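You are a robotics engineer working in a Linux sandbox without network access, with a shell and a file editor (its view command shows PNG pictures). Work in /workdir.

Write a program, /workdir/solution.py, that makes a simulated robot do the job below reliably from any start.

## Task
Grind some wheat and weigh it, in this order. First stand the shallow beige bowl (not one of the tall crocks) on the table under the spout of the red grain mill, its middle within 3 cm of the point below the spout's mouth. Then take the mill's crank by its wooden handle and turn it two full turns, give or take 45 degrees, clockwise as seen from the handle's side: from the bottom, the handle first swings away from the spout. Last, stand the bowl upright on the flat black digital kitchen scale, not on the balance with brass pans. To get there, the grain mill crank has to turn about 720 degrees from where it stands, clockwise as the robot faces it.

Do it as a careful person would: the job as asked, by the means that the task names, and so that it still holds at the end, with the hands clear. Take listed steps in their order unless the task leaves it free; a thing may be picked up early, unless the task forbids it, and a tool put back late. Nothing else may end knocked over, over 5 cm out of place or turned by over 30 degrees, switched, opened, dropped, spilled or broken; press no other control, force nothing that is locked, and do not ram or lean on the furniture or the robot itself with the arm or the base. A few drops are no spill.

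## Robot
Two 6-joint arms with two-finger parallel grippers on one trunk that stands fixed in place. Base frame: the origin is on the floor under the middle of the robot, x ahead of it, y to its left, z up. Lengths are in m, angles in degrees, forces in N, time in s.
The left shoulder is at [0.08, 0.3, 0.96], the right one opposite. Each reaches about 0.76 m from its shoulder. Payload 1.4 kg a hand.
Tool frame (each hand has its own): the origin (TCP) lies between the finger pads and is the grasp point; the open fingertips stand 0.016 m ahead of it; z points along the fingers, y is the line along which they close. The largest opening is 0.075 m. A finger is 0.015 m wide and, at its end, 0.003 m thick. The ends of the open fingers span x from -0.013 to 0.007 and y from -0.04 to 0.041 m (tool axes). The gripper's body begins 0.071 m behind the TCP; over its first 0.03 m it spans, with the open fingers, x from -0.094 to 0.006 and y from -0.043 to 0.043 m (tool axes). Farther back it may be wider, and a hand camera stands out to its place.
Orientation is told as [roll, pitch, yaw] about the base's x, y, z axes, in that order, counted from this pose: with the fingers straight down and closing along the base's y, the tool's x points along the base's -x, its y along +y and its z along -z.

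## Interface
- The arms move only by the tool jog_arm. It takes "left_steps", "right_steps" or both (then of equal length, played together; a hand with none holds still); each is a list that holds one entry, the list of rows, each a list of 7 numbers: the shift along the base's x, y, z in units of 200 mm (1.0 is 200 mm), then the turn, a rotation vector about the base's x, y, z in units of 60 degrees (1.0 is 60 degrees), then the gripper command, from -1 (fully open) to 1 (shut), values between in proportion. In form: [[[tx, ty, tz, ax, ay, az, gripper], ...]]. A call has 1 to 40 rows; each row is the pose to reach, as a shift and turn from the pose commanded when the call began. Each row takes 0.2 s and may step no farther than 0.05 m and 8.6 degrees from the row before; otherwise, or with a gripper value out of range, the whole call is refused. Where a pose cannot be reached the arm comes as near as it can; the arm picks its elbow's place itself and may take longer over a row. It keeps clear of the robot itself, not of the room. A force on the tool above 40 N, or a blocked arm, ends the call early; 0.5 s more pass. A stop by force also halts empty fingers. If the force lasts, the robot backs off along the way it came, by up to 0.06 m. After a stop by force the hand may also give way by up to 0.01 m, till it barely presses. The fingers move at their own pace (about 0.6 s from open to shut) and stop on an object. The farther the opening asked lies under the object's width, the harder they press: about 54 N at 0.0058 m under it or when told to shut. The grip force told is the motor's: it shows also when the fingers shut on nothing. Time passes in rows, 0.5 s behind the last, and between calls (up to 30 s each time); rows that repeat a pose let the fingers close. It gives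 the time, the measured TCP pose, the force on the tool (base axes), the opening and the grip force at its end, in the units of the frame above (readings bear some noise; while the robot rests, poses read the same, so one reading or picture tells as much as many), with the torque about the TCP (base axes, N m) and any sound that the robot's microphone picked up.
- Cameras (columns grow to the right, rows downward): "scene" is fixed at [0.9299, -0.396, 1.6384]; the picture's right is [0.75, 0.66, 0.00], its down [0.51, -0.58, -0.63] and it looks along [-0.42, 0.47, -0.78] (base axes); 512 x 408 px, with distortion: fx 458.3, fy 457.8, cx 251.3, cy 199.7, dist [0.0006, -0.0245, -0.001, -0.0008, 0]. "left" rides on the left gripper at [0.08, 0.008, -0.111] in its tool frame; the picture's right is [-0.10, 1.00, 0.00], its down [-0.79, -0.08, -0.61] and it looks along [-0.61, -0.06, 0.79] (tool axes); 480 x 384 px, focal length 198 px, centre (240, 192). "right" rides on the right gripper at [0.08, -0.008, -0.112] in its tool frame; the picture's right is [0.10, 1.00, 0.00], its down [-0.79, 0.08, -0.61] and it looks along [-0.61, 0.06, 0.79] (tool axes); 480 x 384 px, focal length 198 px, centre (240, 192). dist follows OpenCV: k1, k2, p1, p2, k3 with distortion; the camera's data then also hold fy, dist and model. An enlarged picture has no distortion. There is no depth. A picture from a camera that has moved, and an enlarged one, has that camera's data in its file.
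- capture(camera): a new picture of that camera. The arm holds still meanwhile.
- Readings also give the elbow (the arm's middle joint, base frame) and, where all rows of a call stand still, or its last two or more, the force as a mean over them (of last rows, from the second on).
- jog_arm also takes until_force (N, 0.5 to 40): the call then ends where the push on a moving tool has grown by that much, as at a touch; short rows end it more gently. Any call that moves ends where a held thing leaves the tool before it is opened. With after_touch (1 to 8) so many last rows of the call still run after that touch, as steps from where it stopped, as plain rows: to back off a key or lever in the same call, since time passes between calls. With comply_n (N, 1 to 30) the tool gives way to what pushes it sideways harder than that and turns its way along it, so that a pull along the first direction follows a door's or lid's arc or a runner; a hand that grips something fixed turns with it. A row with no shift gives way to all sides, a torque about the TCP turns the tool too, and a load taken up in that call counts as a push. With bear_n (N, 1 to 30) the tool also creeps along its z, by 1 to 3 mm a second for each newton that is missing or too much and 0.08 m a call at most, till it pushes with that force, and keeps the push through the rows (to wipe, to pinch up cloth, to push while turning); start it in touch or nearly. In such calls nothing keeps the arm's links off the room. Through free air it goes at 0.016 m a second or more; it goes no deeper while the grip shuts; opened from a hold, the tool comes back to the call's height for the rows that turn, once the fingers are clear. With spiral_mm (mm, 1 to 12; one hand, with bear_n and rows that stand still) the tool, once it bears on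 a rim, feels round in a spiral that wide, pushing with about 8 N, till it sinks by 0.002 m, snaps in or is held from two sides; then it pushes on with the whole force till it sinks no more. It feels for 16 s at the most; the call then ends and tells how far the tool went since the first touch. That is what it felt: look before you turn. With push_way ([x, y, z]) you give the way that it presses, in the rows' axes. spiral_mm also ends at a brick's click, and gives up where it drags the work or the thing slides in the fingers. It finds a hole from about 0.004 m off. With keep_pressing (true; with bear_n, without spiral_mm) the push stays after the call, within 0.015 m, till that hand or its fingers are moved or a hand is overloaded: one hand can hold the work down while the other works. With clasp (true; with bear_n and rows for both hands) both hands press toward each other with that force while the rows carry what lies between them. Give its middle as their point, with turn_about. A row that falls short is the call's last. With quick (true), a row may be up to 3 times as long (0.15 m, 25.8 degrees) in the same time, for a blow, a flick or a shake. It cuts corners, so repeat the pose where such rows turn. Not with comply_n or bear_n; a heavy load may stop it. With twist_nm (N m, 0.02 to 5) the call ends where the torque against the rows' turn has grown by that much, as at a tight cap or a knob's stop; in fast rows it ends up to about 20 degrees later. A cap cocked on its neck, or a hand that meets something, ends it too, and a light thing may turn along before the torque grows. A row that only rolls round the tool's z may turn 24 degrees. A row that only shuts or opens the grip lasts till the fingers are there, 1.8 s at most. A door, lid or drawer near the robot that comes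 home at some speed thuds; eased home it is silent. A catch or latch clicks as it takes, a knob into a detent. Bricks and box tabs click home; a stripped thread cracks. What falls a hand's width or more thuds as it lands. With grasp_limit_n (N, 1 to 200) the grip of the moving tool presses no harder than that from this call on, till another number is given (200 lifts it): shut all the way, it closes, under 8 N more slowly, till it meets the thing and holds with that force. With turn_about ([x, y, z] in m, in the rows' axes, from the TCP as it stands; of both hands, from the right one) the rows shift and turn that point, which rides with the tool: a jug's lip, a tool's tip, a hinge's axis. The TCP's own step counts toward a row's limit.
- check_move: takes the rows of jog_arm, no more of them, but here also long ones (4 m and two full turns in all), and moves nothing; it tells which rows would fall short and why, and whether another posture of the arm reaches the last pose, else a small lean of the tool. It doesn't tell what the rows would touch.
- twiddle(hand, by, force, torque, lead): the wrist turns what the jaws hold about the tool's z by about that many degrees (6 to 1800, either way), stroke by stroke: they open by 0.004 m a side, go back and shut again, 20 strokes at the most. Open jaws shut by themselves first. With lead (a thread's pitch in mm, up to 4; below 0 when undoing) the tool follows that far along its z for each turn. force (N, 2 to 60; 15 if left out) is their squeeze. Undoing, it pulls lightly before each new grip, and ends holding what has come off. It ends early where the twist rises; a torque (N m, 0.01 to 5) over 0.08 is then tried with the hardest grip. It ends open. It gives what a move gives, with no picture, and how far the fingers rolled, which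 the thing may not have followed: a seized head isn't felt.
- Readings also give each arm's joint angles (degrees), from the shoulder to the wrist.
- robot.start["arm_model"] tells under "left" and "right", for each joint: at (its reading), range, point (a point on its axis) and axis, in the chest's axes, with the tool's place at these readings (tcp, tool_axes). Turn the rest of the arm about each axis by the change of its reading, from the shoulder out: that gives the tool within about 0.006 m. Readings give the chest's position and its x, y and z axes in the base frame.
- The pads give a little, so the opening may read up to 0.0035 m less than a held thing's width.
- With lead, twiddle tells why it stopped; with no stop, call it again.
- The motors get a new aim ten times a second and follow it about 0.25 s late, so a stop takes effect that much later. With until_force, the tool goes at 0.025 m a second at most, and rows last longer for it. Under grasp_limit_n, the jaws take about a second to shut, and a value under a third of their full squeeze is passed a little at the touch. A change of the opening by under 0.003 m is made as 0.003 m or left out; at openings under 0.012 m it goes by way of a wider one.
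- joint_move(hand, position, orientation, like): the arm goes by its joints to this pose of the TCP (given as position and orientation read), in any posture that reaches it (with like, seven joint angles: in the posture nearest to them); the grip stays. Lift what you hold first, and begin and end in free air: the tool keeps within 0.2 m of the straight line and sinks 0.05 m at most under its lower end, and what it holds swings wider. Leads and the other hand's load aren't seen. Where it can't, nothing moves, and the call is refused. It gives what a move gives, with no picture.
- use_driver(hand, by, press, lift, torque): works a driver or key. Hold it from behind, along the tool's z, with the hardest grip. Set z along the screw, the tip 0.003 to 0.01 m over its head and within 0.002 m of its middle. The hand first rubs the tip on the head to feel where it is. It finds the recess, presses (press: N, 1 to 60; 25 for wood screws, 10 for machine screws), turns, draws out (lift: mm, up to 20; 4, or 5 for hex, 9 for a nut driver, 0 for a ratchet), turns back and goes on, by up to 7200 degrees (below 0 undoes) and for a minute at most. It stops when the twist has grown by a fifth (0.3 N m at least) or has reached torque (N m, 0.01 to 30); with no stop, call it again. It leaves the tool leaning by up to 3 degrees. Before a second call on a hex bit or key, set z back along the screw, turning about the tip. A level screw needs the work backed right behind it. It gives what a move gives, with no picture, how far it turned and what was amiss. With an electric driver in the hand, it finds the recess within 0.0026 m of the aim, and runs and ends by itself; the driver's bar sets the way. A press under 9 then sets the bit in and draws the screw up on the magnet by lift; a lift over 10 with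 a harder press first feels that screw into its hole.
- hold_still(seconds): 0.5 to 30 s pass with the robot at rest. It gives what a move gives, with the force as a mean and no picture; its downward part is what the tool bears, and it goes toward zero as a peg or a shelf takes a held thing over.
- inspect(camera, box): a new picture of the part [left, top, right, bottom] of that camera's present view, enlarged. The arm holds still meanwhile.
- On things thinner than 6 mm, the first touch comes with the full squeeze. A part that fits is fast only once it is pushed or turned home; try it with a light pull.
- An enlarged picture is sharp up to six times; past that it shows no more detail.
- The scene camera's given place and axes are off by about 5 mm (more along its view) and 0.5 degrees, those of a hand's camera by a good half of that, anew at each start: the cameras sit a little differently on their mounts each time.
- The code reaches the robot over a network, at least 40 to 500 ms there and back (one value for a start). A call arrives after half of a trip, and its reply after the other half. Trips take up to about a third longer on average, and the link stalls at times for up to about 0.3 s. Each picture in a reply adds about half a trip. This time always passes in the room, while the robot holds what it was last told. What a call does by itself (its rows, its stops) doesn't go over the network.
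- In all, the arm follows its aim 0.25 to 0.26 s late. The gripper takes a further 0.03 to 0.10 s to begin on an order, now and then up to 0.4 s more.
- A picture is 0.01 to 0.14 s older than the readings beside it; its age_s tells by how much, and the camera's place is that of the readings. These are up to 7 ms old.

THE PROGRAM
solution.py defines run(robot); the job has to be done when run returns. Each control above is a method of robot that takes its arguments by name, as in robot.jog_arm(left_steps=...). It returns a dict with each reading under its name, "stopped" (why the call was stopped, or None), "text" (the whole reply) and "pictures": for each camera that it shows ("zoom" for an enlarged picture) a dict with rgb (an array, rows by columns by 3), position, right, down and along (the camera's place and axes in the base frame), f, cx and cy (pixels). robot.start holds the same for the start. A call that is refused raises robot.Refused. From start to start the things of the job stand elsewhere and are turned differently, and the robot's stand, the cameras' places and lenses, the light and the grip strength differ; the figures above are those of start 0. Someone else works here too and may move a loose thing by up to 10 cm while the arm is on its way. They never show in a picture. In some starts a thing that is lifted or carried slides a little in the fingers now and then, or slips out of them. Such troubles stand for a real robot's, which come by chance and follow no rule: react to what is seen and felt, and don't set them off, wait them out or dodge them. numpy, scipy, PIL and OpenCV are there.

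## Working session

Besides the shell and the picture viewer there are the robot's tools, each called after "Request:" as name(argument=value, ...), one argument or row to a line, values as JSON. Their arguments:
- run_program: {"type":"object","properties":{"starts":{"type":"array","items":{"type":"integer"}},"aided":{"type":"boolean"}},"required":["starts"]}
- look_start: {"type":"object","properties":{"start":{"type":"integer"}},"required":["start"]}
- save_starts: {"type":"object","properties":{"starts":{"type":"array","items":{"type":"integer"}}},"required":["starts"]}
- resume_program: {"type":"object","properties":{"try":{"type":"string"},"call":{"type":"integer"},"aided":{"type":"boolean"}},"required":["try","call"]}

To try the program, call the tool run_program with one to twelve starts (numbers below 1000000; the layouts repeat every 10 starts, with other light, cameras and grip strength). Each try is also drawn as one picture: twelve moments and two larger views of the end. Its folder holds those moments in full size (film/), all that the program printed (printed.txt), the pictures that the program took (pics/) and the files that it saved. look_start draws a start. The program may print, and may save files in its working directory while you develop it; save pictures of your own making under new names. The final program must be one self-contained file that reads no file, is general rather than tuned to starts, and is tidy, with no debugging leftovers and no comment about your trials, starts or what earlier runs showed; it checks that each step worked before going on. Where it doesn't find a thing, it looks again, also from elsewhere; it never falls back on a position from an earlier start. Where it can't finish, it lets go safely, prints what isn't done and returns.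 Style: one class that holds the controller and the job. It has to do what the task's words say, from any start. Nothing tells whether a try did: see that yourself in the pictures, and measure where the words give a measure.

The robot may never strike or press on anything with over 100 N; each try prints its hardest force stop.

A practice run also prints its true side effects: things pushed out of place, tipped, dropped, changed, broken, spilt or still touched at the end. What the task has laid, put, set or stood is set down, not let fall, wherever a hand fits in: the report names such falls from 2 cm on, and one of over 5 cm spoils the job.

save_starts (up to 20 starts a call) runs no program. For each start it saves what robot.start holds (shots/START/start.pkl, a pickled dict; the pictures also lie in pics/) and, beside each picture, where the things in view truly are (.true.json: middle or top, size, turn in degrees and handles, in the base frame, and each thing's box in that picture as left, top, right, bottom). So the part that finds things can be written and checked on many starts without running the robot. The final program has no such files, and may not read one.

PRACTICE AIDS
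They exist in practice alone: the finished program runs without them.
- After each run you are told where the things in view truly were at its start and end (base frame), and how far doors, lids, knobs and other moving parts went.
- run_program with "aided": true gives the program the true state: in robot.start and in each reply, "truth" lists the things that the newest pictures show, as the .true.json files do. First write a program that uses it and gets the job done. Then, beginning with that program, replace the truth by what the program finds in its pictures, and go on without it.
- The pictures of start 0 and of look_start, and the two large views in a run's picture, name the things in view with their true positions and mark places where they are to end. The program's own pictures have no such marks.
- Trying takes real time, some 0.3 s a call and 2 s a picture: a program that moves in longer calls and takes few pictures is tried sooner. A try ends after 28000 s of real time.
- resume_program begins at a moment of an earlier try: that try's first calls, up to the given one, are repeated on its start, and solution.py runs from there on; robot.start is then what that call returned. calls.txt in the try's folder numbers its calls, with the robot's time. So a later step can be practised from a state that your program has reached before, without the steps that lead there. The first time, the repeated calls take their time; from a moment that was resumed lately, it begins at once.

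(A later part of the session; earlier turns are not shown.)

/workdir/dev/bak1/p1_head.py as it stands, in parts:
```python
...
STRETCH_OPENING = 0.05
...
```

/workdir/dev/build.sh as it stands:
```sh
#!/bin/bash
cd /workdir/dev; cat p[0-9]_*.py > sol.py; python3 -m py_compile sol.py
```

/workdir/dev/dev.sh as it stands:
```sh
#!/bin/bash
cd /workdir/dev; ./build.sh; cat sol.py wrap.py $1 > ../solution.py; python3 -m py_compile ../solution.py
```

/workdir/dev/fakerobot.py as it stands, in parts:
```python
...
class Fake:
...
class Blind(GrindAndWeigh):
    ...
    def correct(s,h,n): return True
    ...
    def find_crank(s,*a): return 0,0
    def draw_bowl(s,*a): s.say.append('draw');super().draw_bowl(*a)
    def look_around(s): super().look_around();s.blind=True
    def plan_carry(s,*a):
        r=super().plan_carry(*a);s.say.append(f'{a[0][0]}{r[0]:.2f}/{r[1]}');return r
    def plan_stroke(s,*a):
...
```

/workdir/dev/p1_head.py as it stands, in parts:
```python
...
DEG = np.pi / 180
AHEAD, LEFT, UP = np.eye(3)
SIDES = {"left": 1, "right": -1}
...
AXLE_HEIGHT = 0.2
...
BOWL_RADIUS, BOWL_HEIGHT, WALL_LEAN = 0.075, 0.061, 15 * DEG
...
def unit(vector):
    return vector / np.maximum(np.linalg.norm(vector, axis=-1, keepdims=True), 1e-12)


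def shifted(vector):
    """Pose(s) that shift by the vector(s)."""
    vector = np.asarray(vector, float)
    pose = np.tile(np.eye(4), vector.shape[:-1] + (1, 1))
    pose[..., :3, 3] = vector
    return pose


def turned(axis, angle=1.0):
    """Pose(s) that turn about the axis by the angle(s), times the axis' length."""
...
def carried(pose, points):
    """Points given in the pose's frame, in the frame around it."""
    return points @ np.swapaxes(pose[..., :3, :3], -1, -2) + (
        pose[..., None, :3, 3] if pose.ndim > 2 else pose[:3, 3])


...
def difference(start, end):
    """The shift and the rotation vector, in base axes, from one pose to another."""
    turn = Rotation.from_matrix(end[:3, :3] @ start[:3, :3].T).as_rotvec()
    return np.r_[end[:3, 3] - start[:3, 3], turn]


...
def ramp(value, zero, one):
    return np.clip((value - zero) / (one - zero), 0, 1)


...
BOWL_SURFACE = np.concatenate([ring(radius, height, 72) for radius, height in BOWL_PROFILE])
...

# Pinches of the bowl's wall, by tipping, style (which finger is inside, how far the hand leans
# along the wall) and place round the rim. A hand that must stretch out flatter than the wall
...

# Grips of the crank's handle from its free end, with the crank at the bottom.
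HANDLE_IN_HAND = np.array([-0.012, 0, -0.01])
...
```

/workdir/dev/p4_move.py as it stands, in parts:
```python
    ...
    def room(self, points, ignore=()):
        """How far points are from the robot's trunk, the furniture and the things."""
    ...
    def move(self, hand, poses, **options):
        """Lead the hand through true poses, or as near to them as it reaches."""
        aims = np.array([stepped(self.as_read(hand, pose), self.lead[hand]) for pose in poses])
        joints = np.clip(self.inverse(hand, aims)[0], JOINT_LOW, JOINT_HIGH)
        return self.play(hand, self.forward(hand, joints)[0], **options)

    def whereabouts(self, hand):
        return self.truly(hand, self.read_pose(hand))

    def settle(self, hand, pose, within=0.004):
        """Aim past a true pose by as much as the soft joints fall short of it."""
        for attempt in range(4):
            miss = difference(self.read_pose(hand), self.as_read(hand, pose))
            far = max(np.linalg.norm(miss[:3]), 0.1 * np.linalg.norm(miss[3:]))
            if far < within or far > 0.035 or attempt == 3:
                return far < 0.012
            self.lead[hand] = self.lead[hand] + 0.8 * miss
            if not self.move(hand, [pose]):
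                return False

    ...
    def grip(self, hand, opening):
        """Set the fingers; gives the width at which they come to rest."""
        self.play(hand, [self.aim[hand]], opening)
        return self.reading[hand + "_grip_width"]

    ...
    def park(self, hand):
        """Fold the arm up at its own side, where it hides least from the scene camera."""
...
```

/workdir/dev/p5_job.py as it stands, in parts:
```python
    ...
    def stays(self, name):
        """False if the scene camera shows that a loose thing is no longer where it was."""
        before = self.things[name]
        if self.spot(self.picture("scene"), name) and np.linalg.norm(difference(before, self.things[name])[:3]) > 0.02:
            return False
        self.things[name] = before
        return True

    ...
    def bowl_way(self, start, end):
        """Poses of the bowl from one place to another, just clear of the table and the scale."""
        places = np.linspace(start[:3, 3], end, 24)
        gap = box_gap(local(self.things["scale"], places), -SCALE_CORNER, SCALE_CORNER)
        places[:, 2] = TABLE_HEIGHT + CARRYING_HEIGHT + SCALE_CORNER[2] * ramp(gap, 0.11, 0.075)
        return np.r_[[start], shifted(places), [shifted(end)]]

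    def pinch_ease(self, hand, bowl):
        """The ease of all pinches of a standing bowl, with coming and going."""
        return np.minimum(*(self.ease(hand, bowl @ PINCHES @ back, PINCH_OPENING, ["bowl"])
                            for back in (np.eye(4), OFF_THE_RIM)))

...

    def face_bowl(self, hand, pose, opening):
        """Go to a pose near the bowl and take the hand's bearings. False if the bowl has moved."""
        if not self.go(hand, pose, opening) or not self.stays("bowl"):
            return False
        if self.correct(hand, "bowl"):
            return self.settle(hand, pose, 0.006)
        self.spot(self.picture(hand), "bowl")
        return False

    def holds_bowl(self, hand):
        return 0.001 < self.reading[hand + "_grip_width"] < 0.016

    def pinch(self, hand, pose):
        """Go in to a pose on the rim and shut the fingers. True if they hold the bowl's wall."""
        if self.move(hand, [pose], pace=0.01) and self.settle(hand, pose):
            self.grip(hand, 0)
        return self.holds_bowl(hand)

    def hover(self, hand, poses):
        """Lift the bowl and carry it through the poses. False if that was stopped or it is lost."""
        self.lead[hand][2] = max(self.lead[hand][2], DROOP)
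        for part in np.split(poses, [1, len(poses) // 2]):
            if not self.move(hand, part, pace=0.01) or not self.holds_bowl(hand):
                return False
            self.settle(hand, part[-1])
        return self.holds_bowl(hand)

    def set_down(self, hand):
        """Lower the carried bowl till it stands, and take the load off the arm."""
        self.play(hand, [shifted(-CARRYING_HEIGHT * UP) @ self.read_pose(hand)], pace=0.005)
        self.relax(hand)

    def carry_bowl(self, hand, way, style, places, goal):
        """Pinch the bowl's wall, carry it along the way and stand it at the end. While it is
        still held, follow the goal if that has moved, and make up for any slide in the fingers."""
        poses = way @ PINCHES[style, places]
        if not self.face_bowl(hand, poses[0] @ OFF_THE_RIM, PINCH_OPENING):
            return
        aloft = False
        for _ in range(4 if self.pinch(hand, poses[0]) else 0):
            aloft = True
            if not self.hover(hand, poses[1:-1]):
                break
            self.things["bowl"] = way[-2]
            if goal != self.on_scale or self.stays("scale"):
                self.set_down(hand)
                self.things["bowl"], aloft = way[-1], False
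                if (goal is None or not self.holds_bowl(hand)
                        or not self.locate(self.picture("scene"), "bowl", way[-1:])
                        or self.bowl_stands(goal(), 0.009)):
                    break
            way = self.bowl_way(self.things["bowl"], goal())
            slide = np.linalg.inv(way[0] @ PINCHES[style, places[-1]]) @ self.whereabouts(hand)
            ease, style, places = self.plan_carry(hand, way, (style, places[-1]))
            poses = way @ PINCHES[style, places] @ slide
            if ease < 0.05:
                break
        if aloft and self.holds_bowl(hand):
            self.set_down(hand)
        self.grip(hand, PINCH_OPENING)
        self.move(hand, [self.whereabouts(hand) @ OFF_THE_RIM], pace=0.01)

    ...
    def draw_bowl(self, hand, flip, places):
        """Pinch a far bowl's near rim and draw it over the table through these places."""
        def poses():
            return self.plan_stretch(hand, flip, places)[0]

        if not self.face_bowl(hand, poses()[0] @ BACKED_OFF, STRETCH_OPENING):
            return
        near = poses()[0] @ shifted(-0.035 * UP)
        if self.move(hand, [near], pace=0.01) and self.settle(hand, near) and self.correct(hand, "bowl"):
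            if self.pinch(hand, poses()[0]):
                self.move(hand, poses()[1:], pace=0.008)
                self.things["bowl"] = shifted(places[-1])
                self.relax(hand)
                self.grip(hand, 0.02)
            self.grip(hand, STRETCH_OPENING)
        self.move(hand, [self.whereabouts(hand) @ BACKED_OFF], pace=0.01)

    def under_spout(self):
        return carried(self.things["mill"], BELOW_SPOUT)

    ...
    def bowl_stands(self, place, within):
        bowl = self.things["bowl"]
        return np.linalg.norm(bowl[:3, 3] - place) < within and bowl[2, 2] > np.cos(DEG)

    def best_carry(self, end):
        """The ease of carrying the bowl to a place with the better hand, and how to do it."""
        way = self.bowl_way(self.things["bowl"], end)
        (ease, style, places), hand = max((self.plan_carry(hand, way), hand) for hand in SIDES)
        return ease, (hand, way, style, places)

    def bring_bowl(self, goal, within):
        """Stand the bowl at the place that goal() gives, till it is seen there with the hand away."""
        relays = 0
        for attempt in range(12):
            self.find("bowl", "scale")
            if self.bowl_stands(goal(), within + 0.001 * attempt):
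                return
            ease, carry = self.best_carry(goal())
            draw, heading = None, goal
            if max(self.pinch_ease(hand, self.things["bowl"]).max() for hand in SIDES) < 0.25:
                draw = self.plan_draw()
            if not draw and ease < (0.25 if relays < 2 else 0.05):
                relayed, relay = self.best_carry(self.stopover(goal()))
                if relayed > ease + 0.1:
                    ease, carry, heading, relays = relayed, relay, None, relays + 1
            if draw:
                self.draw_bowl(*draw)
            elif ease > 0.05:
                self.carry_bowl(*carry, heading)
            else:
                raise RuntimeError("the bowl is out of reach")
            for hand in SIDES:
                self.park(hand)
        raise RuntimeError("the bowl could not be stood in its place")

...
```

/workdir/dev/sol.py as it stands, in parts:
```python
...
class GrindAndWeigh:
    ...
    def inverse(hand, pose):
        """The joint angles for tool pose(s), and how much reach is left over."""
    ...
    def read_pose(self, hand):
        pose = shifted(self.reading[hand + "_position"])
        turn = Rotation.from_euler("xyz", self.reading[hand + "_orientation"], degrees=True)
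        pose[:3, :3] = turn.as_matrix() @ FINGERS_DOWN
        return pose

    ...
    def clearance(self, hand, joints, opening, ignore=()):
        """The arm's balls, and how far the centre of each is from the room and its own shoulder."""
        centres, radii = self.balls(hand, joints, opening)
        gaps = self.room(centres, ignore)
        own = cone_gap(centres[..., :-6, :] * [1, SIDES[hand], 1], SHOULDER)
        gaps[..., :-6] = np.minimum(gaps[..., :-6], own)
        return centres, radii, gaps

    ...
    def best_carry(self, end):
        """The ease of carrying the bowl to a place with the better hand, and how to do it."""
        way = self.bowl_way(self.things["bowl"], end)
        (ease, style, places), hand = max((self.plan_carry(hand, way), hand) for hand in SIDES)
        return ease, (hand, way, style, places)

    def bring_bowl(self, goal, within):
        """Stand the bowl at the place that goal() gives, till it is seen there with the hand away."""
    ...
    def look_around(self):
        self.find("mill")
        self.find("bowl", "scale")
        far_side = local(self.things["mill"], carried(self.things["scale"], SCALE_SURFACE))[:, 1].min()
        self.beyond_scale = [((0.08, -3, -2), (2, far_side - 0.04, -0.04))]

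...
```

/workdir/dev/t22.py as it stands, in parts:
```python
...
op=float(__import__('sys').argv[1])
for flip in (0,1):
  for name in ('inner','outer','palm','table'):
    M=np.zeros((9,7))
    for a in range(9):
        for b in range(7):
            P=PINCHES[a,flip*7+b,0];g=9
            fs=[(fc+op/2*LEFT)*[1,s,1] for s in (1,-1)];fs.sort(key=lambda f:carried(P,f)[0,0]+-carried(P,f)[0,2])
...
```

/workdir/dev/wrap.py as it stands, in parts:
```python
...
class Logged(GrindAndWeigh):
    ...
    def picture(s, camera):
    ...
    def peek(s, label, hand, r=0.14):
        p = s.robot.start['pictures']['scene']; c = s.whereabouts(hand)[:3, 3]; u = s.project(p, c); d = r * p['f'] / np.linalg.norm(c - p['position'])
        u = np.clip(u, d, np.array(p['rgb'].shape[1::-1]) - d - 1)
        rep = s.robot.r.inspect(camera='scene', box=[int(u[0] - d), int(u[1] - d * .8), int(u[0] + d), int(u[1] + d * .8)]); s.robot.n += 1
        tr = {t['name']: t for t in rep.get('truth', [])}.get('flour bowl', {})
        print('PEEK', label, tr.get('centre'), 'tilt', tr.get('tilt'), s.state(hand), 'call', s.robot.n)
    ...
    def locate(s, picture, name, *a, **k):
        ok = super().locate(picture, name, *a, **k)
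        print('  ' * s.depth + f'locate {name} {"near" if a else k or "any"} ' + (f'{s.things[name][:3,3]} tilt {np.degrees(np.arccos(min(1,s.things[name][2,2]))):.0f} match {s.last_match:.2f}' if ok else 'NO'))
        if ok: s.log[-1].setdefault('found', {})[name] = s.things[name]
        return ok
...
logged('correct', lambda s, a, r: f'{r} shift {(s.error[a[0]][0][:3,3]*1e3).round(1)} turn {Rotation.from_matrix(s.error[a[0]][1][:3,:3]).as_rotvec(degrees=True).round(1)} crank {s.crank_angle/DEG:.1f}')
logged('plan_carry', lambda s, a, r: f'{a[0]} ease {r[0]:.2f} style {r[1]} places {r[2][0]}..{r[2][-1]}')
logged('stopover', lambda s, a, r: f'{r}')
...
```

```bash
cd /workdir/dev; export OMP_NUM_THREADS=1; cat > ed.py <<'E'
def sub(f,a,b):
    s=open(f).read(); assert s.count(a)==1,(f,a,s.count(a)); open(f,'w').write(s.replace(a,b))
def between(f,a,b,new):
    s=open(f).read(); i=s.index(a); j=s.index(b,i); open(f,'w').write(s[:i]+new+s[j:])
E
python3 - <<'E'
from ed import *
between('p1_head.py',"# Pinches of the bowl's wall, by tipping","# Grips of the crank's handle",'''# Pinches of the bowl's wall. They differ in the place round the rim, in style (which finger is
# inside, how far the hand leans along the wall) and in tipping: a hand that has to stretch out
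# flatter than the wall stands tips the bowl as the fingers shut, and rights it on the way.
PINCH_OPENING, CARRYING_HEIGHT, DROOP = 0.05, 0.015, 0.02
PINCH_GRID = (10, 14, 72)
PINCH_STEPS = np.indices(PINCH_GRID).reshape(3, -1)
TIPPINGS, STYLES, RIM_PLACES = PINCH_STEPS[0] * 7 * DEG, PINCH_STEPS[1], PINCH_STEPS[2] * 5 * DEG
PINCHES = (turned(UP, RIM_PLACES) @ shifted([BOWL_RADIUS - 0.002, 0, BOWL_HEIGHT])
           @ turned(LEFT, WALL_LEAN + TIPPINGS)
           @ shifted(np.outer(0.013 * np.sin(TIPPINGS), AHEAD)
                     + np.outer(0.01 * ramp(TIPPINGS, 35 * DEG, 63 * DEG) - 0.008, UP))
           @ turned(unit(AHEAD + LEFT), np.pi) @ turned(UP, STYLES // 7 * np.pi)
           @ turned(LEFT, -(5 + STYLES % 7 * 10) * DEG) @ shifted(0.005 * AHEAD))
PINCHES_ALOFT = shifted(np.outer(-CARRYING_HEIGHT * ramp(TIPPINGS, 0, 28 * DEG), UP)) @ PINCHES
TIPPING_EASE = np.where(TIPPINGS > 0, 0.9 - TIPPINGS / (140 * DEG), 1)
# The bowl is round, so the hand may swivel it as it goes: which pinches may follow on which.
PINCH_CHANGES = np.array([(-righting, 0, swivel) for righting in (0, 1) for swivel in (0, 1, -1, 2, -2)])
NEXT_PINCHES = np.ravel_multi_index(PINCH_STEPS[:, None] + PINCH_CHANGES.T[..., None], PINCH_GRID,
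                                    mode=("clip", "clip", "wrap"))
# The hand comes and goes along the middle line of its three-cornered fingers.
OFF_THE_RIM = turned(LEFT, 22 * DEG) @ shifted(-0.08 * UP) @ turned(LEFT, -22 * DEG)

''')
between('p5_job.py','    def pinch_ease','    def face_bowl','''    def pinch_ease(self, hand, bowl, tipping=0.0):
        """The ease of the pinches of a standing bowl up to some tipping, with coming and going."""
        poses = bowl @ PINCHES[TIPPINGS <= tipping]
        ease = np.minimum(*(self.ease(hand, near, PINCH_OPENING, ["bowl"])
                            for near in (poses, poses @ OFF_THE_RIM)))
        return np.minimum(ease, ease * TIPPING_EASE[:len(ease)])

    def plan_carry(self, hand, way, held=None):
        """The best pinch for each pose of the way, and the least ease among them.

        A pinch that is held already is the first."""
        first = self.pinch_ease(hand, way[0], np.inf)
        count = np.count_nonzero(TIPPINGS <= (TIPPINGS[first.argmax()] if held is None else 0))
        ease = self.ease(hand, way[:, None] @ PINCHES_ALOFT[:count], 0.01, ["bowl"])
        ease = np.minimum(ease, ease * TIPPING_EASE[:count])
        ease[-1] = np.where(TIPPINGS[:count] > 0, -1, np.resize(self.pinch_ease(hand, way[-1]), count))
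        if held is None:
            ease[0] = first[:count]
        whim = self.random.uniform(0, 0.1, PINCH_GRID[1])[STYLES[:count]]
        costs = np.exp(-6 * (ease - whim))
        total, choices = 8 * costs[-1], []
        for index in reversed(range(len(way) - 1)):
            changes = 1 if index in (0, len(way) - 2) else len(PINCH_CHANGES)
            options = total[NEXT_PINCHES[:changes, :count]] + 0.004 * PINCH_CHANGES[:changes, 2:] ** 2
            choices.insert(0, NEXT_PINCHES[options.argmin(0), np.arange(count)])
            total = options.min(0) + costs[index] * (8 if index == 0 else 1)
        pinches = [total.argmin() if held is None else held]
        for choice in choices:
            pinches.append(choice[pinches[-1]])
        return ease[np.arange(len(way)), pinches].min(), pinches

    def stopover(self, end):
        """A free place on the table at which to change the pinch or the hand on the way to the end."""
        def easiest(bowl, tipping=0.0):
            eases = np.array([self.pinch_ease(hand, bowl, tipping) for hand in SIDES])
            return eases.reshape((len(SIDES), -1) + PINCH_GRID[1:]).max((1, 3))

        start = self.things["bowl"]
        here, there = easiest(start, np.inf), easiest(shifted(end))
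        grid = np.mgrid[0.09:0.4:0.04, -0.32:-0.04:0.04, -AXLE_HEIGHT:0].reshape(3, -1).T
        places = carried(self.things["mill"], grid)
        places = places[self.room(places[:, None] + BOWL_SURFACE[::6], ["bowl", "table"]).min(1) > 0.02]
        if len(places) == 0:
            return end
        costs = [np.exp(-6 * np.minimum(here, between).max()) + np.exp(-6 * np.minimum(between, there).max())
                 for between in map(easiest, shifted(places))]
        return places[np.argmin(costs + 0.1 * cdist(places, [start[:3, 3], end]).sum(1))]

''')
between('p5_job.py','    def pinch(self','    def hover','''    def pinch(self, hand, pose, tipping):
        """Go in to a pose on the rim and shut the fingers. True if they hold the bowl's wall.

        A flat hand has little room to either side of the wall, so it takes a second look."""
        near = pose @ shifted(0.45 * OFF_THE_RIM[:3, 3])
        if tipping > 20 * DEG and self.move(hand, [near], pace=0.01) and self.settle(hand, near):
            self.correct(hand, "bowl")
        if self.move(hand, [pose], pace=0.01) and self.settle(hand, pose):
            self.grip(hand, 0)
        return self.holds_bowl(hand)

''')
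between('p5_job.py','    def carry_bowl','    def under_spout','''    def carry_bowl(self, hand, way, pinches, goal):
        """Pinch the bowl's wall, carry it along the way and stand it at the end. While it is
        still held, follow the goal if that has moved, and make up for any slide in the fingers."""
        first, poses = way[0] @ PINCHES[pinches[0]], way @ PINCHES_ALOFT[pinches]
        if not self.face_bowl(hand, first @ OFF_THE_RIM, PINCH_OPENING):
            return
        aloft = False
        for _ in range(4 if self.pinch(hand, first, TIPPINGS[pinches[0]]) else 0):
            aloft = True
            if not self.hover(hand, poses[1:-1]):
                break
            self.things["bowl"] = way[-2]
            if goal != self.on_scale or self.stays("scale"):
                self.set_down(hand)
                self.things["bowl"], aloft = way[-1], False
                if (goal is None or not self.holds_bowl(hand)
                        or not self.locate(self.picture("scene"), "bowl", way[-1:])
                        or self.bowl_stands(goal(), 0.009)):
                    break
            way = self.bowl_way(self.things["bowl"], goal())
            slide = np.linalg.inv(way[0] @ PINCHES[pinches[-1]]) @ self.whereabouts(hand)
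            ease, pinches = self.plan_carry(hand, way, pinches[-1])
            poses = way @ PINCHES[pinches] @ slide
            if ease < 0.05:
                break
        if aloft and self.holds_bowl(hand):
            self.set_down(hand)
        self.grip(hand, PINCH_OPENING)
        self.move(hand, [self.whereabouts(hand) @ OFF_THE_RIM], pace=0.01)

''')
sub('p5_job.py','''        (ease, style, places), hand = max((self.plan_carry(hand, way), hand) for hand in SIDES)
        return ease, (hand, way, style, places)''','''        (ease, pinches), hand = max((self.plan_carry(hand, way), hand) for hand in SIDES)
        return ease, (hand, way, pinches)''')
between('p5_job.py','            draw, heading = None, goal','            for hand in SIDES:\n                self.park(hand)\n        raise','''            heading = goal
            if ease < (0.25 if relays < 2 else 0.05):
                relayed, relay = self.best_carry(self.stopover(goal()))
                if relayed > max(1.4 * ease, 0.02):
                    ease, carry, heading, relays = relayed, relay, None, relays + 1
            if ease < 0.02:
                raise RuntimeError("the bowl is out of reach")
            self.carry_bowl(*carry, heading)
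''')
sub('p5_job.py','self.grip(hand, STRETCH_OPENING)','self.grip(hand, PINCH_OPENING)')
sub('p4_move.py','''            if far < within or far > 0.035 or attempt == 3:
                return far < 0.012
''','''            strain = np.linalg.norm(difference(self.read_pose(hand), self.aim[hand])[:2])
            if far > 0.035 or self.opening[hand] > 0 and strain > 0.018:
                return False
            if far < within or attempt == 3:
                return far < 0.012
''')
sub('p4_move.py','''"""Aim past a true pose by as much as the soft joints fall short of it."""''','''"""Aim past a true pose by as much as the soft joints fall short of it. False if
        the hand stays far off, or if something holds the empty hand aside."""''')
sub('fakerobot.py',"    def draw_bowl(s,*a): s.say.append('draw');super().draw_bowl(*a)\n","")
sub('fakerobot.py',"{r[0]:.2f}/{r[1]}')","{r[0]:.2f}/t{TIPPINGS[r[1][0]]/DEG:.0f}s{STYLES[r[1][0]]}')")
sub('wrap.py',"style {r[1]} places {r[2][0]}..{r[2][-1]}')","tip {(TIPPINGS[r[1]][[0,6,12,18]]/DEG).round()} style {STYLES[r[1][0]]} places {RIM_PLACES[r[1][0]]/DEG:.0f}..{RIM_PLACES[r[1][-1]]/DEG:.0f}')")
sub('t22.py',"M=np.zeros((9,7))\n    for a in range(9)","M=np.zeros((10,7))\n    for a in range(10)")
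sub('t22.py',"PINCHES[a,flip*7+b,0]","PINCHES.reshape(PINCH_GRID+(4,4))[a,flip*7+b,0]")
sub('t22.py',"for flip in (0,1):","for flip in (0,):")
E
./build.sh; python3 t22.py 0.05; time python3 fakerobot.py 'range(10)' | grep -v "^The wheat"
```

```text
0 inner
[[19. 19. 18. 17. 16. 16. 15. 15. 14. 13.]
 [21. 20. 19. 18. 17. 16. 15. 15. 14. 13.]
 [22. 20. 19. 18. 17. 16. 15. 15. 14. 13.]
 [21. 20. 19. 18. 17. 16. 15. 14. 14. 13.]
 [19. 19. 18. 17. 16. 15. 15. 14. 14. 13.]
 [16. 16. 16. 15. 15. 14. 14. 14. 14. 13.]
 [12. 12. 13. 13. 13. 13. 13. 13. 13. 13.]]
0 outer
[[22. 22. 20. 18. 15. 12. 10.  7.  5.  3.]
 [22. 22. 20. 17. 14. 11.  9.  6.  4.  2.]
 [22. 22. 19. 17. 14. 10.  8.  5.  3.  1.]
 [23. 21. 19. 17. 14. 10.  8.  5.  3.  0.]
 [23. 22. 19. 17. 14. 10.  8.  5.  3.  1.]
 [22. 22. 20. 17. 14. 11.  9.  6.  4.  2.]
 [22. 22. 20. 18. 15. 12. 10.  8.  5.  3.]]
0 palm
[[60. 59. 59. 59. 59. 59. 61. 64. 66. 68.]
 [57. 57. 57. 57. 57. 57. 60. 62. 64. 67.]
 [53. 54. 54. 54. 54. 55. 57. 59. 62. 64.]
 [48. 49. 49. 50. 50. 51. 53. 56. 58. 60.]
 [42. 43. 44. 45. 46. 46. 49. 51. 54. 56.]
 [34. 36. 38. 39. 40. 41. 43. 46. 48. 50.]
 [25. 27. 30. 31. 33. 34. 37. 39. 42. 44.]]
0 table
[[30. 28. 25. 22. 20. 18. 18. 19. 19. 11.]
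 [29. 27. 24. 22. 20. 19. 19. 19. 18. 10.]
 [28. 26. 24. 22. 20. 19. 19. 19. 17.  9.]
 [28. 26. 23. 21. 20. 19. 19. 20. 15.  8.]
 [28. 26. 24. 22. 20. 19. 19. 19. 13.  7.]
 [29. 27. 24. 22. 21. 19. 20. 16. 10.  5.]
 [31. 28. 26. 24. 22. 20. 16. 12.  8.  3.]]
1 l0.94/t0s11 r-1.00/t49s7 l>140(1.00) l>230(1.00) l>400(0.76) l>580(0.81) l>720(0.71) l0.92/t0s10 r-0.83/t63s9 rows 974 calls 93 9s
0 l0.93/t0s12 r-1.00/t42s6 l>160(1.00) l>320(1.00) l>400(1.00) l>570(1.00) l>720(1.00) l0.34/t0s13 r0.29/t49s3 rows 1038 calls 97 9s
3 l0.21/t42s13 r0.94/t0s11 l>190(0.99) l>360(1.00) l>550(0.99) l>720(1.00) l0.34/t0s13 r0.77/t0s4 rows 951 calls 86 6s
2 l-0.14/t56s11 r0.62/t14s5 l>50(0.72) l>130(0.36) l>210(1.00) l>320(1.00) l>410(0.72) l>490(0.36) l>570(1.00) l>720(0.68) l-1.00/t0s6 r0.93/t0s9 rows 1581 calls 135 15s
4 l-1.00/t0s11 r0.08/t63s3 relay l-1.00/t0s13 r0.09/t63s9 l>170(1.00) l>350(0.99) l>540(1.00) l>720(1.00) l-1.00/t35s5 r0.76/t0s4 rows 1009 calls 88 10s
5 l-1.00/t0s13 r0.93/t0s12 l>180(1.00) l>360(1.00) l>540(1.00) l>720(1.00) l-1.00/t35s6 r0.95/t0s8 rows 1040 calls 88 7s
6 l-1.00/t0s11 r0.87/t0s12 l>190(0.99) l>360(1.00) l>550(0.99) l>720(1.00) l-1.00/t35s13 r0.90/t0s5 rows 1014 calls 88 5s
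7 l-1.00/t0s13 r0.93/t0s5 l>190(1.00) l>360(1.00) l>550(1.00) l>720(1.00) l-1.00/t35s13 r0.87/t0s12 rows 1017 calls 88 6s
8 l0.69/t7s12 r-1.00/t56s6 l>160(1.00) l>320(1.00) l>400(1.00) l>570(1.00) l>720(1.00) l0.34/t0s13 r0.29/t49s3 rows 1038 calls 98 9s
9 l-1.00/t0s11 r0.43/t28s5 l>40(1.00) l>220(0.77) l>400(1.00) l>580(0.77) l>720(1.00) l0.26/t42s13 r0.92/t0s12 rows 993 calls 95 7s
real	0m44.407s
user	1m20.088s
sys	0m2.708s
```

```bash
cd /workdir/dev; export OMP_NUM_THREADS=1; python3 - <<'E'
from ed import *
sub('p1_head.py','np.outer(0.013 * np.sin(TIPPINGS), AHEAD)','np.outer(0.015 * np.sin(TIPPINGS), AHEAD)')
sub('p5_job.py','''    def plan_carry(self, hand, way, held=None):
        """The best pinch for each pose of the way, and the least ease among them.

        A pinch that is held already is the first."""
        first = self.pinch_ease(hand, way[0], np.inf)
        count = np.count_nonzero(TIPPINGS <= (TIPPINGS[first.argmax()] if held is None else 0))
''','''    def needed_tipping(self):
        """The tipping of the easiest pinch of the bowl where it stands."""
        eases = [self.pinch_ease(hand, self.things["bowl"], np.inf) for hand in SIDES]
        return TIPPINGS[np.max(eases, 0).argmax()]

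    def plan_carry(self, hand, way, tipping=0.0, held=None):
        """The least ease on the way and the best pinch for each of its poses, from one that is held."""
        count = np.count_nonzero(TIPPINGS <= tipping)
''')
sub('p5_job.py','ease[0] = first[:count]','ease[0] = self.pinch_ease(hand, way[0], tipping)')
sub('p5_job.py','self.plan_carry(hand, way, pinches[-1])','self.plan_carry(hand, way, held=pinches[-1])')
sub('p5_job.py','easiest(start, np.inf)','easiest(start, self.needed_tipping())')
sub('p5_job.py','''        way = self.bowl_way(self.things["bowl"], end)
        (ease, pinches), hand = max((self.plan_carry(hand, way), hand) for hand in SIDES)''','''        way, tipping = self.bowl_way(self.things["bowl"], end), self.needed_tipping()
        (ease, pinches), hand = max((self.plan_carry(hand, way, tipping), hand) for hand in SIDES)''')
sub('fakerobot.py','''    def plan_carry(s,*a):
        r=super().plan_carry(*a)''','''    def plan_carry(s,*a,**k):
        r=super().plan_carry(*a,**k)''')
E
./build.sh; cat > t23.py <<'E'
import sys
from sol import *
from fakerobot import Fake,Blind
np.set_printoptions(suppress=True,linewidth=200,precision=2)
for i in eval(sys.argv[1]):
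    f=Fake(i);j=f.job=Blind(f);j.say=[];j.look_around();b=j.things['bowl'];h='right';print(i,b[:3,3]*1e3)
    e=j.pinch_ease(h,b,np.inf)/TIPPING_EASE;print(e.reshape(PINCH_GRID).max(2)[6:])
    for k in np.argsort(-e*TIPPING_EASE)[:4]:
        P=b@PINCHES[k];q,sl=j.inverse(h,P);c,r,g=j.clearance(h,q,0.05,['bowl'])
        print(PINCH_STEPS[:,k],'slack',(sl*1e3).round(1),'gap',((g-r).min()*1e3).round(1),(g-r).argmin(),(q/DEG).round())
E
python3 t23.py '[4,14,24]'
```

```text
4 [ 903.32 -300.96  840.  ]
[[-1.67 -1.67 -1.67 -1.67 -1.67 -1.65 -1.66 -1.67 -1.67 -1.67 -1.67 -1.67 -1.65 -1.66]
 [-0.98 -0.96 -0.91 -0.93 -0.95 -1.09 -1.32 -0.98 -0.96 -0.91 -0.93 -0.95 -1.09 -1.32]
 [ 0.02  0.03  0.02 -0.08 -0.29 -0.59 -1.06  0.02  0.03  0.02 -0.08 -0.29 -0.59 -1.06]
 [ 0.18  0.17  0.14  0.11  0.07 -0.25 -0.88  0.16  0.17  0.14  0.11  0.07 -0.25 -0.88]]
[ 9  0 38] slack 8.1 gap 5.4 22 [ -2.  82.  34. -14.  73. -93.]
[ 9  0 37] slack 9.2 gap 5.4 22 [  0.  82.  35. -15.  80. -91.]
[ 9  0 36] slack 7.6 gap 5.4 22 [  2.  83.  33. -14.  87. -90.]
[ 9  1 37] slack 7.4 gap 5.0 22 [ -3.  83.  33. -13.  68. -92.]
14 [ 905.06 -317.28  840.  ]
[[-1.67 -1.67 -1.67 -1.67 -1.67 -1.67 -1.67 -1.67 -1.67 -1.67 -1.67 -1.67 -1.67 -1.67]
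 [-1.12 -1.09 -1.06 -1.06 -1.1  -1.23 -1.45 -1.13 -1.08 -1.06 -1.05 -1.1  -1.22 -1.47]
 [-0.12 -0.1  -0.11 -0.25 -0.43 -0.75 -1.19 -0.13 -0.08 -0.13 -0.22 -0.45 -0.75 -1.19]
 [ 0.18  0.17  0.14  0.11  0.02 -0.43 -1.06  0.16  0.17  0.14  0.11  0.02 -0.44 -1.04]]
[ 9  0 36] slack 6.2 gap 5.4 22 [  1.  84.  32. -13.  86. -90.]
[ 9  0 37] slack 7.2 gap 5.4 22 [ -1.  83.  33. -14.  79. -91.]
[ 9  8 35] slack 6.3 gap 5.0 23 [  1.  84.  32. -13. 111.  91.]
[ 9  1 34] slack 4.9 gap 5.0 22 [  2.  85.  30. -13.  87. -88.]
24 [ 902.2  -305.93  840.  ]
[[-1.67 -1.67 -1.67 -1.67 -1.66 -1.57 -1.59 -1.67 -1.67 -1.67 -1.67 -1.66 -1.58 -1.59]
 [-0.9  -0.88 -0.83 -0.85 -0.87 -1.01 -1.24 -0.9  -0.87 -0.83 -0.84 -0.88 -1.   -1.24]
 [ 0.06  0.07  0.06  0.   -0.2  -0.51 -0.96  0.06  0.08  0.06  0.01 -0.21 -0.5  -0.96]
 [ 0.18  0.17  0.14  0.11  0.07 -0.16 -0.79  0.16  0.17  0.14  0.11  0.07 -0.16 -0.78]]
[ 9  0 35] slack 4.8 gap 5.4 22 [  4.  85.  29. -12.  94. -88.]
[ 9  0 36] slack 8.9 gap 5.4 22 [  2.  82.  35. -15.  87. -90.]
[ 9  0 38] slack 9.0 gap 5.4 22 [ -2.  82.  35. -15.  73. -93.]
[ 9  0 37] slack 10.3 gap 5.4 22 [ -0.  81.  37. -16.  80. -91.]
```

```bash
cd /workdir/dev; cat > x3.py <<'E'
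_settle = Logged.settle
def settle(s, hand, *a, **k):
    r = _settle(s, hand, *a, **k)
    if s.opening[hand] == 0 and s.holds_bowl(hand): s.peek('held', hand)
    return r
Logged.settle = settle
_grip = Logged.grip
def grip(s, hand, opening):
    if opening == 0 and s.opening[hand] == PINCH_OPENING: s.peek('before', hand)
    r = _grip(s, hand, opening)
    if opening == 0 and s.holds_bowl(hand): s.peek('shut', hand)
    return r
Logged.grip = grip
def MAIN(job):
    job.look_around(); job.bring_bowl(job.under_spout, 0.013); print('bowl placed')
E
./dev.sh x3.py
```

```text
(no output)
```

Request:
run_program(
  starts=[28,24,39,32],
  aided=true,
)

```text
start 28: the program ran to its end; ended at 93 s after 44 calls; force stops 0; side effects: none; picture: runs/013_start28/film.png
truly, at the start (base frame, m): flour bowl middle [0.767, 0.143, 0.871], turned 175.0 degrees; grain mill catching spot top [0.71, 0.185, 0.84], turned -90.0 degrees; grain mill crank middle [0.524, 0.31, 0.952], turned to -0.0 degrees (shut 0.0, open 360.0); kitchen scale pan top [0.648, -0.12, 0.858], turned 90.0 degrees; kitchen scale middle [0.666, -0.12, 0.849], turned 90.0 degrees; kitchen scale tare button middle [0.752, -0.065, 0.859], slid to -0.0 (shut 0.0, open 0.002); left balance tray middle [0.82, -0.355, 0.958], turned to 0.0 degrees (shut -12.0, open 12.0)
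truly, at the end (base frame, m): flour bowl middle [0.706, 0.188, 0.871], turned -159.0 degrees; grain mill crank middle [0.524, 0.31, 0.952], turned to -0.0 degrees (shut 0.0, open 360.0); kitchen scale pan top [0.648, -0.12, 0.858], turned 90.0 degrees
truly, parts that move: grain mill crank turns from 0 (shut) to 360 (open) degrees: -0 at the start, -0 to -0 on the way, -0 at the end; kitchen scale tare button slides from 0 (shut) to 2 (open) mm: -0 at the start, -0 to -0 on the way, -0 at the end; left balance tray turns from -12 (shut) to 12 (open) degrees: 0 at the start, 0 to 0 on the way, 0 at the end; utensil drawer slides from 0 (shut) to 319 (open) mm: 0 at the start, 0 to 0 on the way, 0 at the end
> carry:1
bowl placed

start 24: the program ran to its end; ended at 151 s after 78 calls; force stops 0; side effects: none; picture: runs/013_start24/film.png
truly, at the start (base frame, m): flour bowl middle [0.904, -0.306, 0.871], turned -161.0 degrees; grain mill catching spot top [0.704, -0.159, 0.84], turned -135.0 degrees; grain mill crank middle [0.66, 0.061, 0.952], turned to -0.0 degrees (shut 0.0, open 360.0); kitchen scale pan top [0.543, -0.337, 0.858], turned 45.0 degrees; kitchen scale middle [0.556, -0.349, 0.849], turned 45.0 degrees; kitchen scale tare button middle [0.655, -0.371, 0.859], slid to -0.0 (shut 0.0, open 0.002)
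truly, at the end (base frame, m): flour bowl middle [0.703, -0.171, 0.871], turned -134.0 degrees; grain mill catching spot top [0.704, -0.159, 0.84], turned -135.0 degrees; grain mill crank middle [0.66, 0.061, 0.952], turned to -0.0 degrees (shut 0.0, open 360.0); kitchen scale pan top [0.543, -0.337, 0.858], turned 45.0 degrees; right balance tray middle [0.223, -0.796, 0.958], turned to 0.0 degrees (shut -12.0, open 12.0); balance beam middle [0.311, -0.707, 0.921], turned to -0.0 degrees (shut -9.0, open 9.0); half kilo weight middle [0.028, -0.792, 0.87], turned -135.0 degrees; left balance tray middle [0.399, -0.619, 0.958], turned to 0.0 degrees (shut -12.0, open 12.0); kitchen balance middle [0.311, -0.707, 0.92], turned -135.0 degrees; two hundred gram weight middle [-0.018, -0.838, 0.862], turned -135.0 degrees; two hundred gram weight middle [-0.057, -0.877, 0.862], turned -135.0 degrees
truly, parts that move: grain mill crank turns from 0 (shut) to 360 (open) degrees: -0 at the start, -0 to -0 on the way, -0 at the end; kitchen scale tare button slides from 0 (shut) to 2 (open) mm: -0 at the start, -0 to -0 on the way, -0 at the end; utensil drawer slides from 0 (shut) to 319 (open) mm: 0 at the start, 0 to 0 on the way, 0 at the end; left balance tray turns from -12 (shut) to 12 (open) degrees: 0 at the start, 0 to 0 on the way, 0 at the end; right balance tray turns from -12 (shut) to 12 (open) degrees: 0 at the start, 0 to 0 on the way, 0 at the end; balance beam turns from -9 (shut) to 9 (open) degrees: -0 at the start, -0 to -0 on the way, -0 at the end
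> carry:2
bowl placed

start 39: the program ran to its end; ended at 74 s after 45 calls; force stops 0; side effects: none; picture: runs/013_start39/film.png
truly, at the start (base frame, m): flour bowl middle [0.823, -0.273, 0.871], turned -8.0 degrees; grain mill catching spot top [0.739, -0.124, 0.84], turned -135.0 degrees; grain mill crank middle [0.696, 0.096, 0.952], turned to -0.0 degrees (shut 0.0, open 360.0); kitchen scale pan top [0.489, -0.305, 0.858], turned 45.0 degrees; kitchen scale middle [0.502, -0.318, 0.849], turned 45.0 degrees; kitchen scale tare button middle [0.602, -0.34, 0.859], slid to -0.0 (shut 0.0, open 0.002); utensil drawer middle [0.631, -0.339, 0.712], slid to 0.0 (shut 0.0, open 0.319); left balance tray middle [0.435, -0.583, 0.958], turned to 0.0 degrees (shut -12.0, open 12.0); kitchen balance middle [0.346, -0.672, 0.92], turned -135.0 degrees; balance beam middle [0.346, -0.672, 0.921], turned to -0.0 degrees (shut -9.0, open 9.0)
truly, at the end (base frame, m): flour bowl middle [0.733, -0.13, 0.871], turned -5.0 degrees; grain mill catching spot top [0.739, -0.124, 0.84], turned -135.0 degrees; grain mill crank middle [0.696, 0.096, 0.952], turned to -0.0 degrees (shut 0.0, open 360.0); kitchen scale pan top [0.489, -0.305, 0.858], turned 45.0 degrees; right balance tray middle [0.258, -0.76, 0.958], turned to 0.0 degrees (shut -12.0, open 12.0); half kilo weight middle [0.064, -0.757, 0.87], turned -135.0 degrees; balance beam middle [0.346, -0.672, 0.921], turned to -0.0 degrees (shut -9.0, open 9.0); two hundred gram weight middle [0.018, -0.803, 0.862], turned -135.0 degrees; left balance tray middle [0.435, -0.583, 0.958], turned to 0.0 degrees (shut -12.0, open 12.0); kitchen balance middle [0.346, -0.672, 0.92],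 turned -135.0 degrees; two hundred gram weight middle [-0.021, -0.841, 0.862], turned -135.0 degrees; hundred gram weight middle [-0.057, -0.877, 0.858], turned -135.0 degrees
truly, parts that move: grain mill crank turns from 0 (shut) to 360 (open) degrees: -0 at the start, -0 to -0 on the way, -0 at the end; kitchen scale tare button slides from 0 (shut) to 2 (open) mm: -0 at the start, -0 to -0 on the way, -0 at the end; utensil drawer slides from 0 (shut) to 319 (open) mm: 0 at the start, 0 to 0 on the way, 0 at the end; left balance tray turns from -12 (shut) to 12 (open) degrees: 0 at the start, 0 to 0 on the way, 0 at the end; balance beam turns from -9 (shut) to 9 (open) degrees: -0 at the start, -0 to -0 on the way, -0 at the end; right balance tray turns from -12 (shut) to 12 (open) degrees: 0 at the start, 0 to 0 on the way, 0 at the end
> carry:1
bowl placed

start 32: the program ran to its end; ended at 91 s after 52 calls; force stops 0; side effects: none; picture: runs/013_start32/film.png
truly, at the start (base frame, m): flour bowl middle [0.762, -0.084, 0.871], turned -42.0 degrees; grain mill catching spot top [0.51, -0.015, 0.84], turned -90.0 degrees; grain mill crank middle [0.324, 0.11, 0.952], turned to -0.0 degrees (shut 0.0, open 360.0); kitchen scale pan top [0.593, -0.32, 0.858], turned 90.0 degrees; kitchen scale middle [0.611, -0.32, 0.849], turned 90.0 degrees; utensil drawer middle [0.586, -0.243, 0.712], slid to 0.0 (shut 0.0, open 0.319); kitchen scale tare button middle [0.697, -0.265, 0.859], slid to -0.0 (shut 0.0, open 0.002); left balance tray middle [0.62, -0.555, 0.958], turned to 0.0 degrees (shut -12.0, open 12.0); bread roll middle [0.636, 0.65, 0.923]; kitchen balance middle [0.62, -0.68, 0.92], turned -90.0 degrees; balance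 beam middle [0.62, -0.68, 0.921], turned to -0.0 degrees (shut -9.0, open 9.0)
truly, at the end (base frame, m): flour bowl middle [0.505, -0.025, 0.871], turned -32.0 degrees; grain mill catching spot top [0.51, -0.015, 0.84], turned -90.0 degrees; grain mill crank middle [0.324, 0.11, 0.952], turned to -0.0 degrees (shut 0.0, open 360.0); kitchen scale pan top [0.593, -0.32, 0.858], turned 90.0 degrees
truly, parts that move: grain mill crank turns from 0 (shut) to 360 (open) degrees: -0 at the start, -0 to -0 on the way, -0 at the end; utensil drawer slides from 0 (shut) to 319 (open) mm: 0 at the start, 0 to 0 on the way, 0 at the end; kitchen scale tare button slides from 0 (shut) to 2 (open) mm: -0 at the start, -0 to -0 on the way, -0 at the end; left balance tray turns from -12 (shut) to 12 (open) degrees: 0 at the start, 0 to 0 on the way, 0 at the end; balance beam turns from -9 (shut) to 9 (open) degrees: -0 at the start, -0 to -0 on the way, -0 at the end
> carry:1
bowl placed
```

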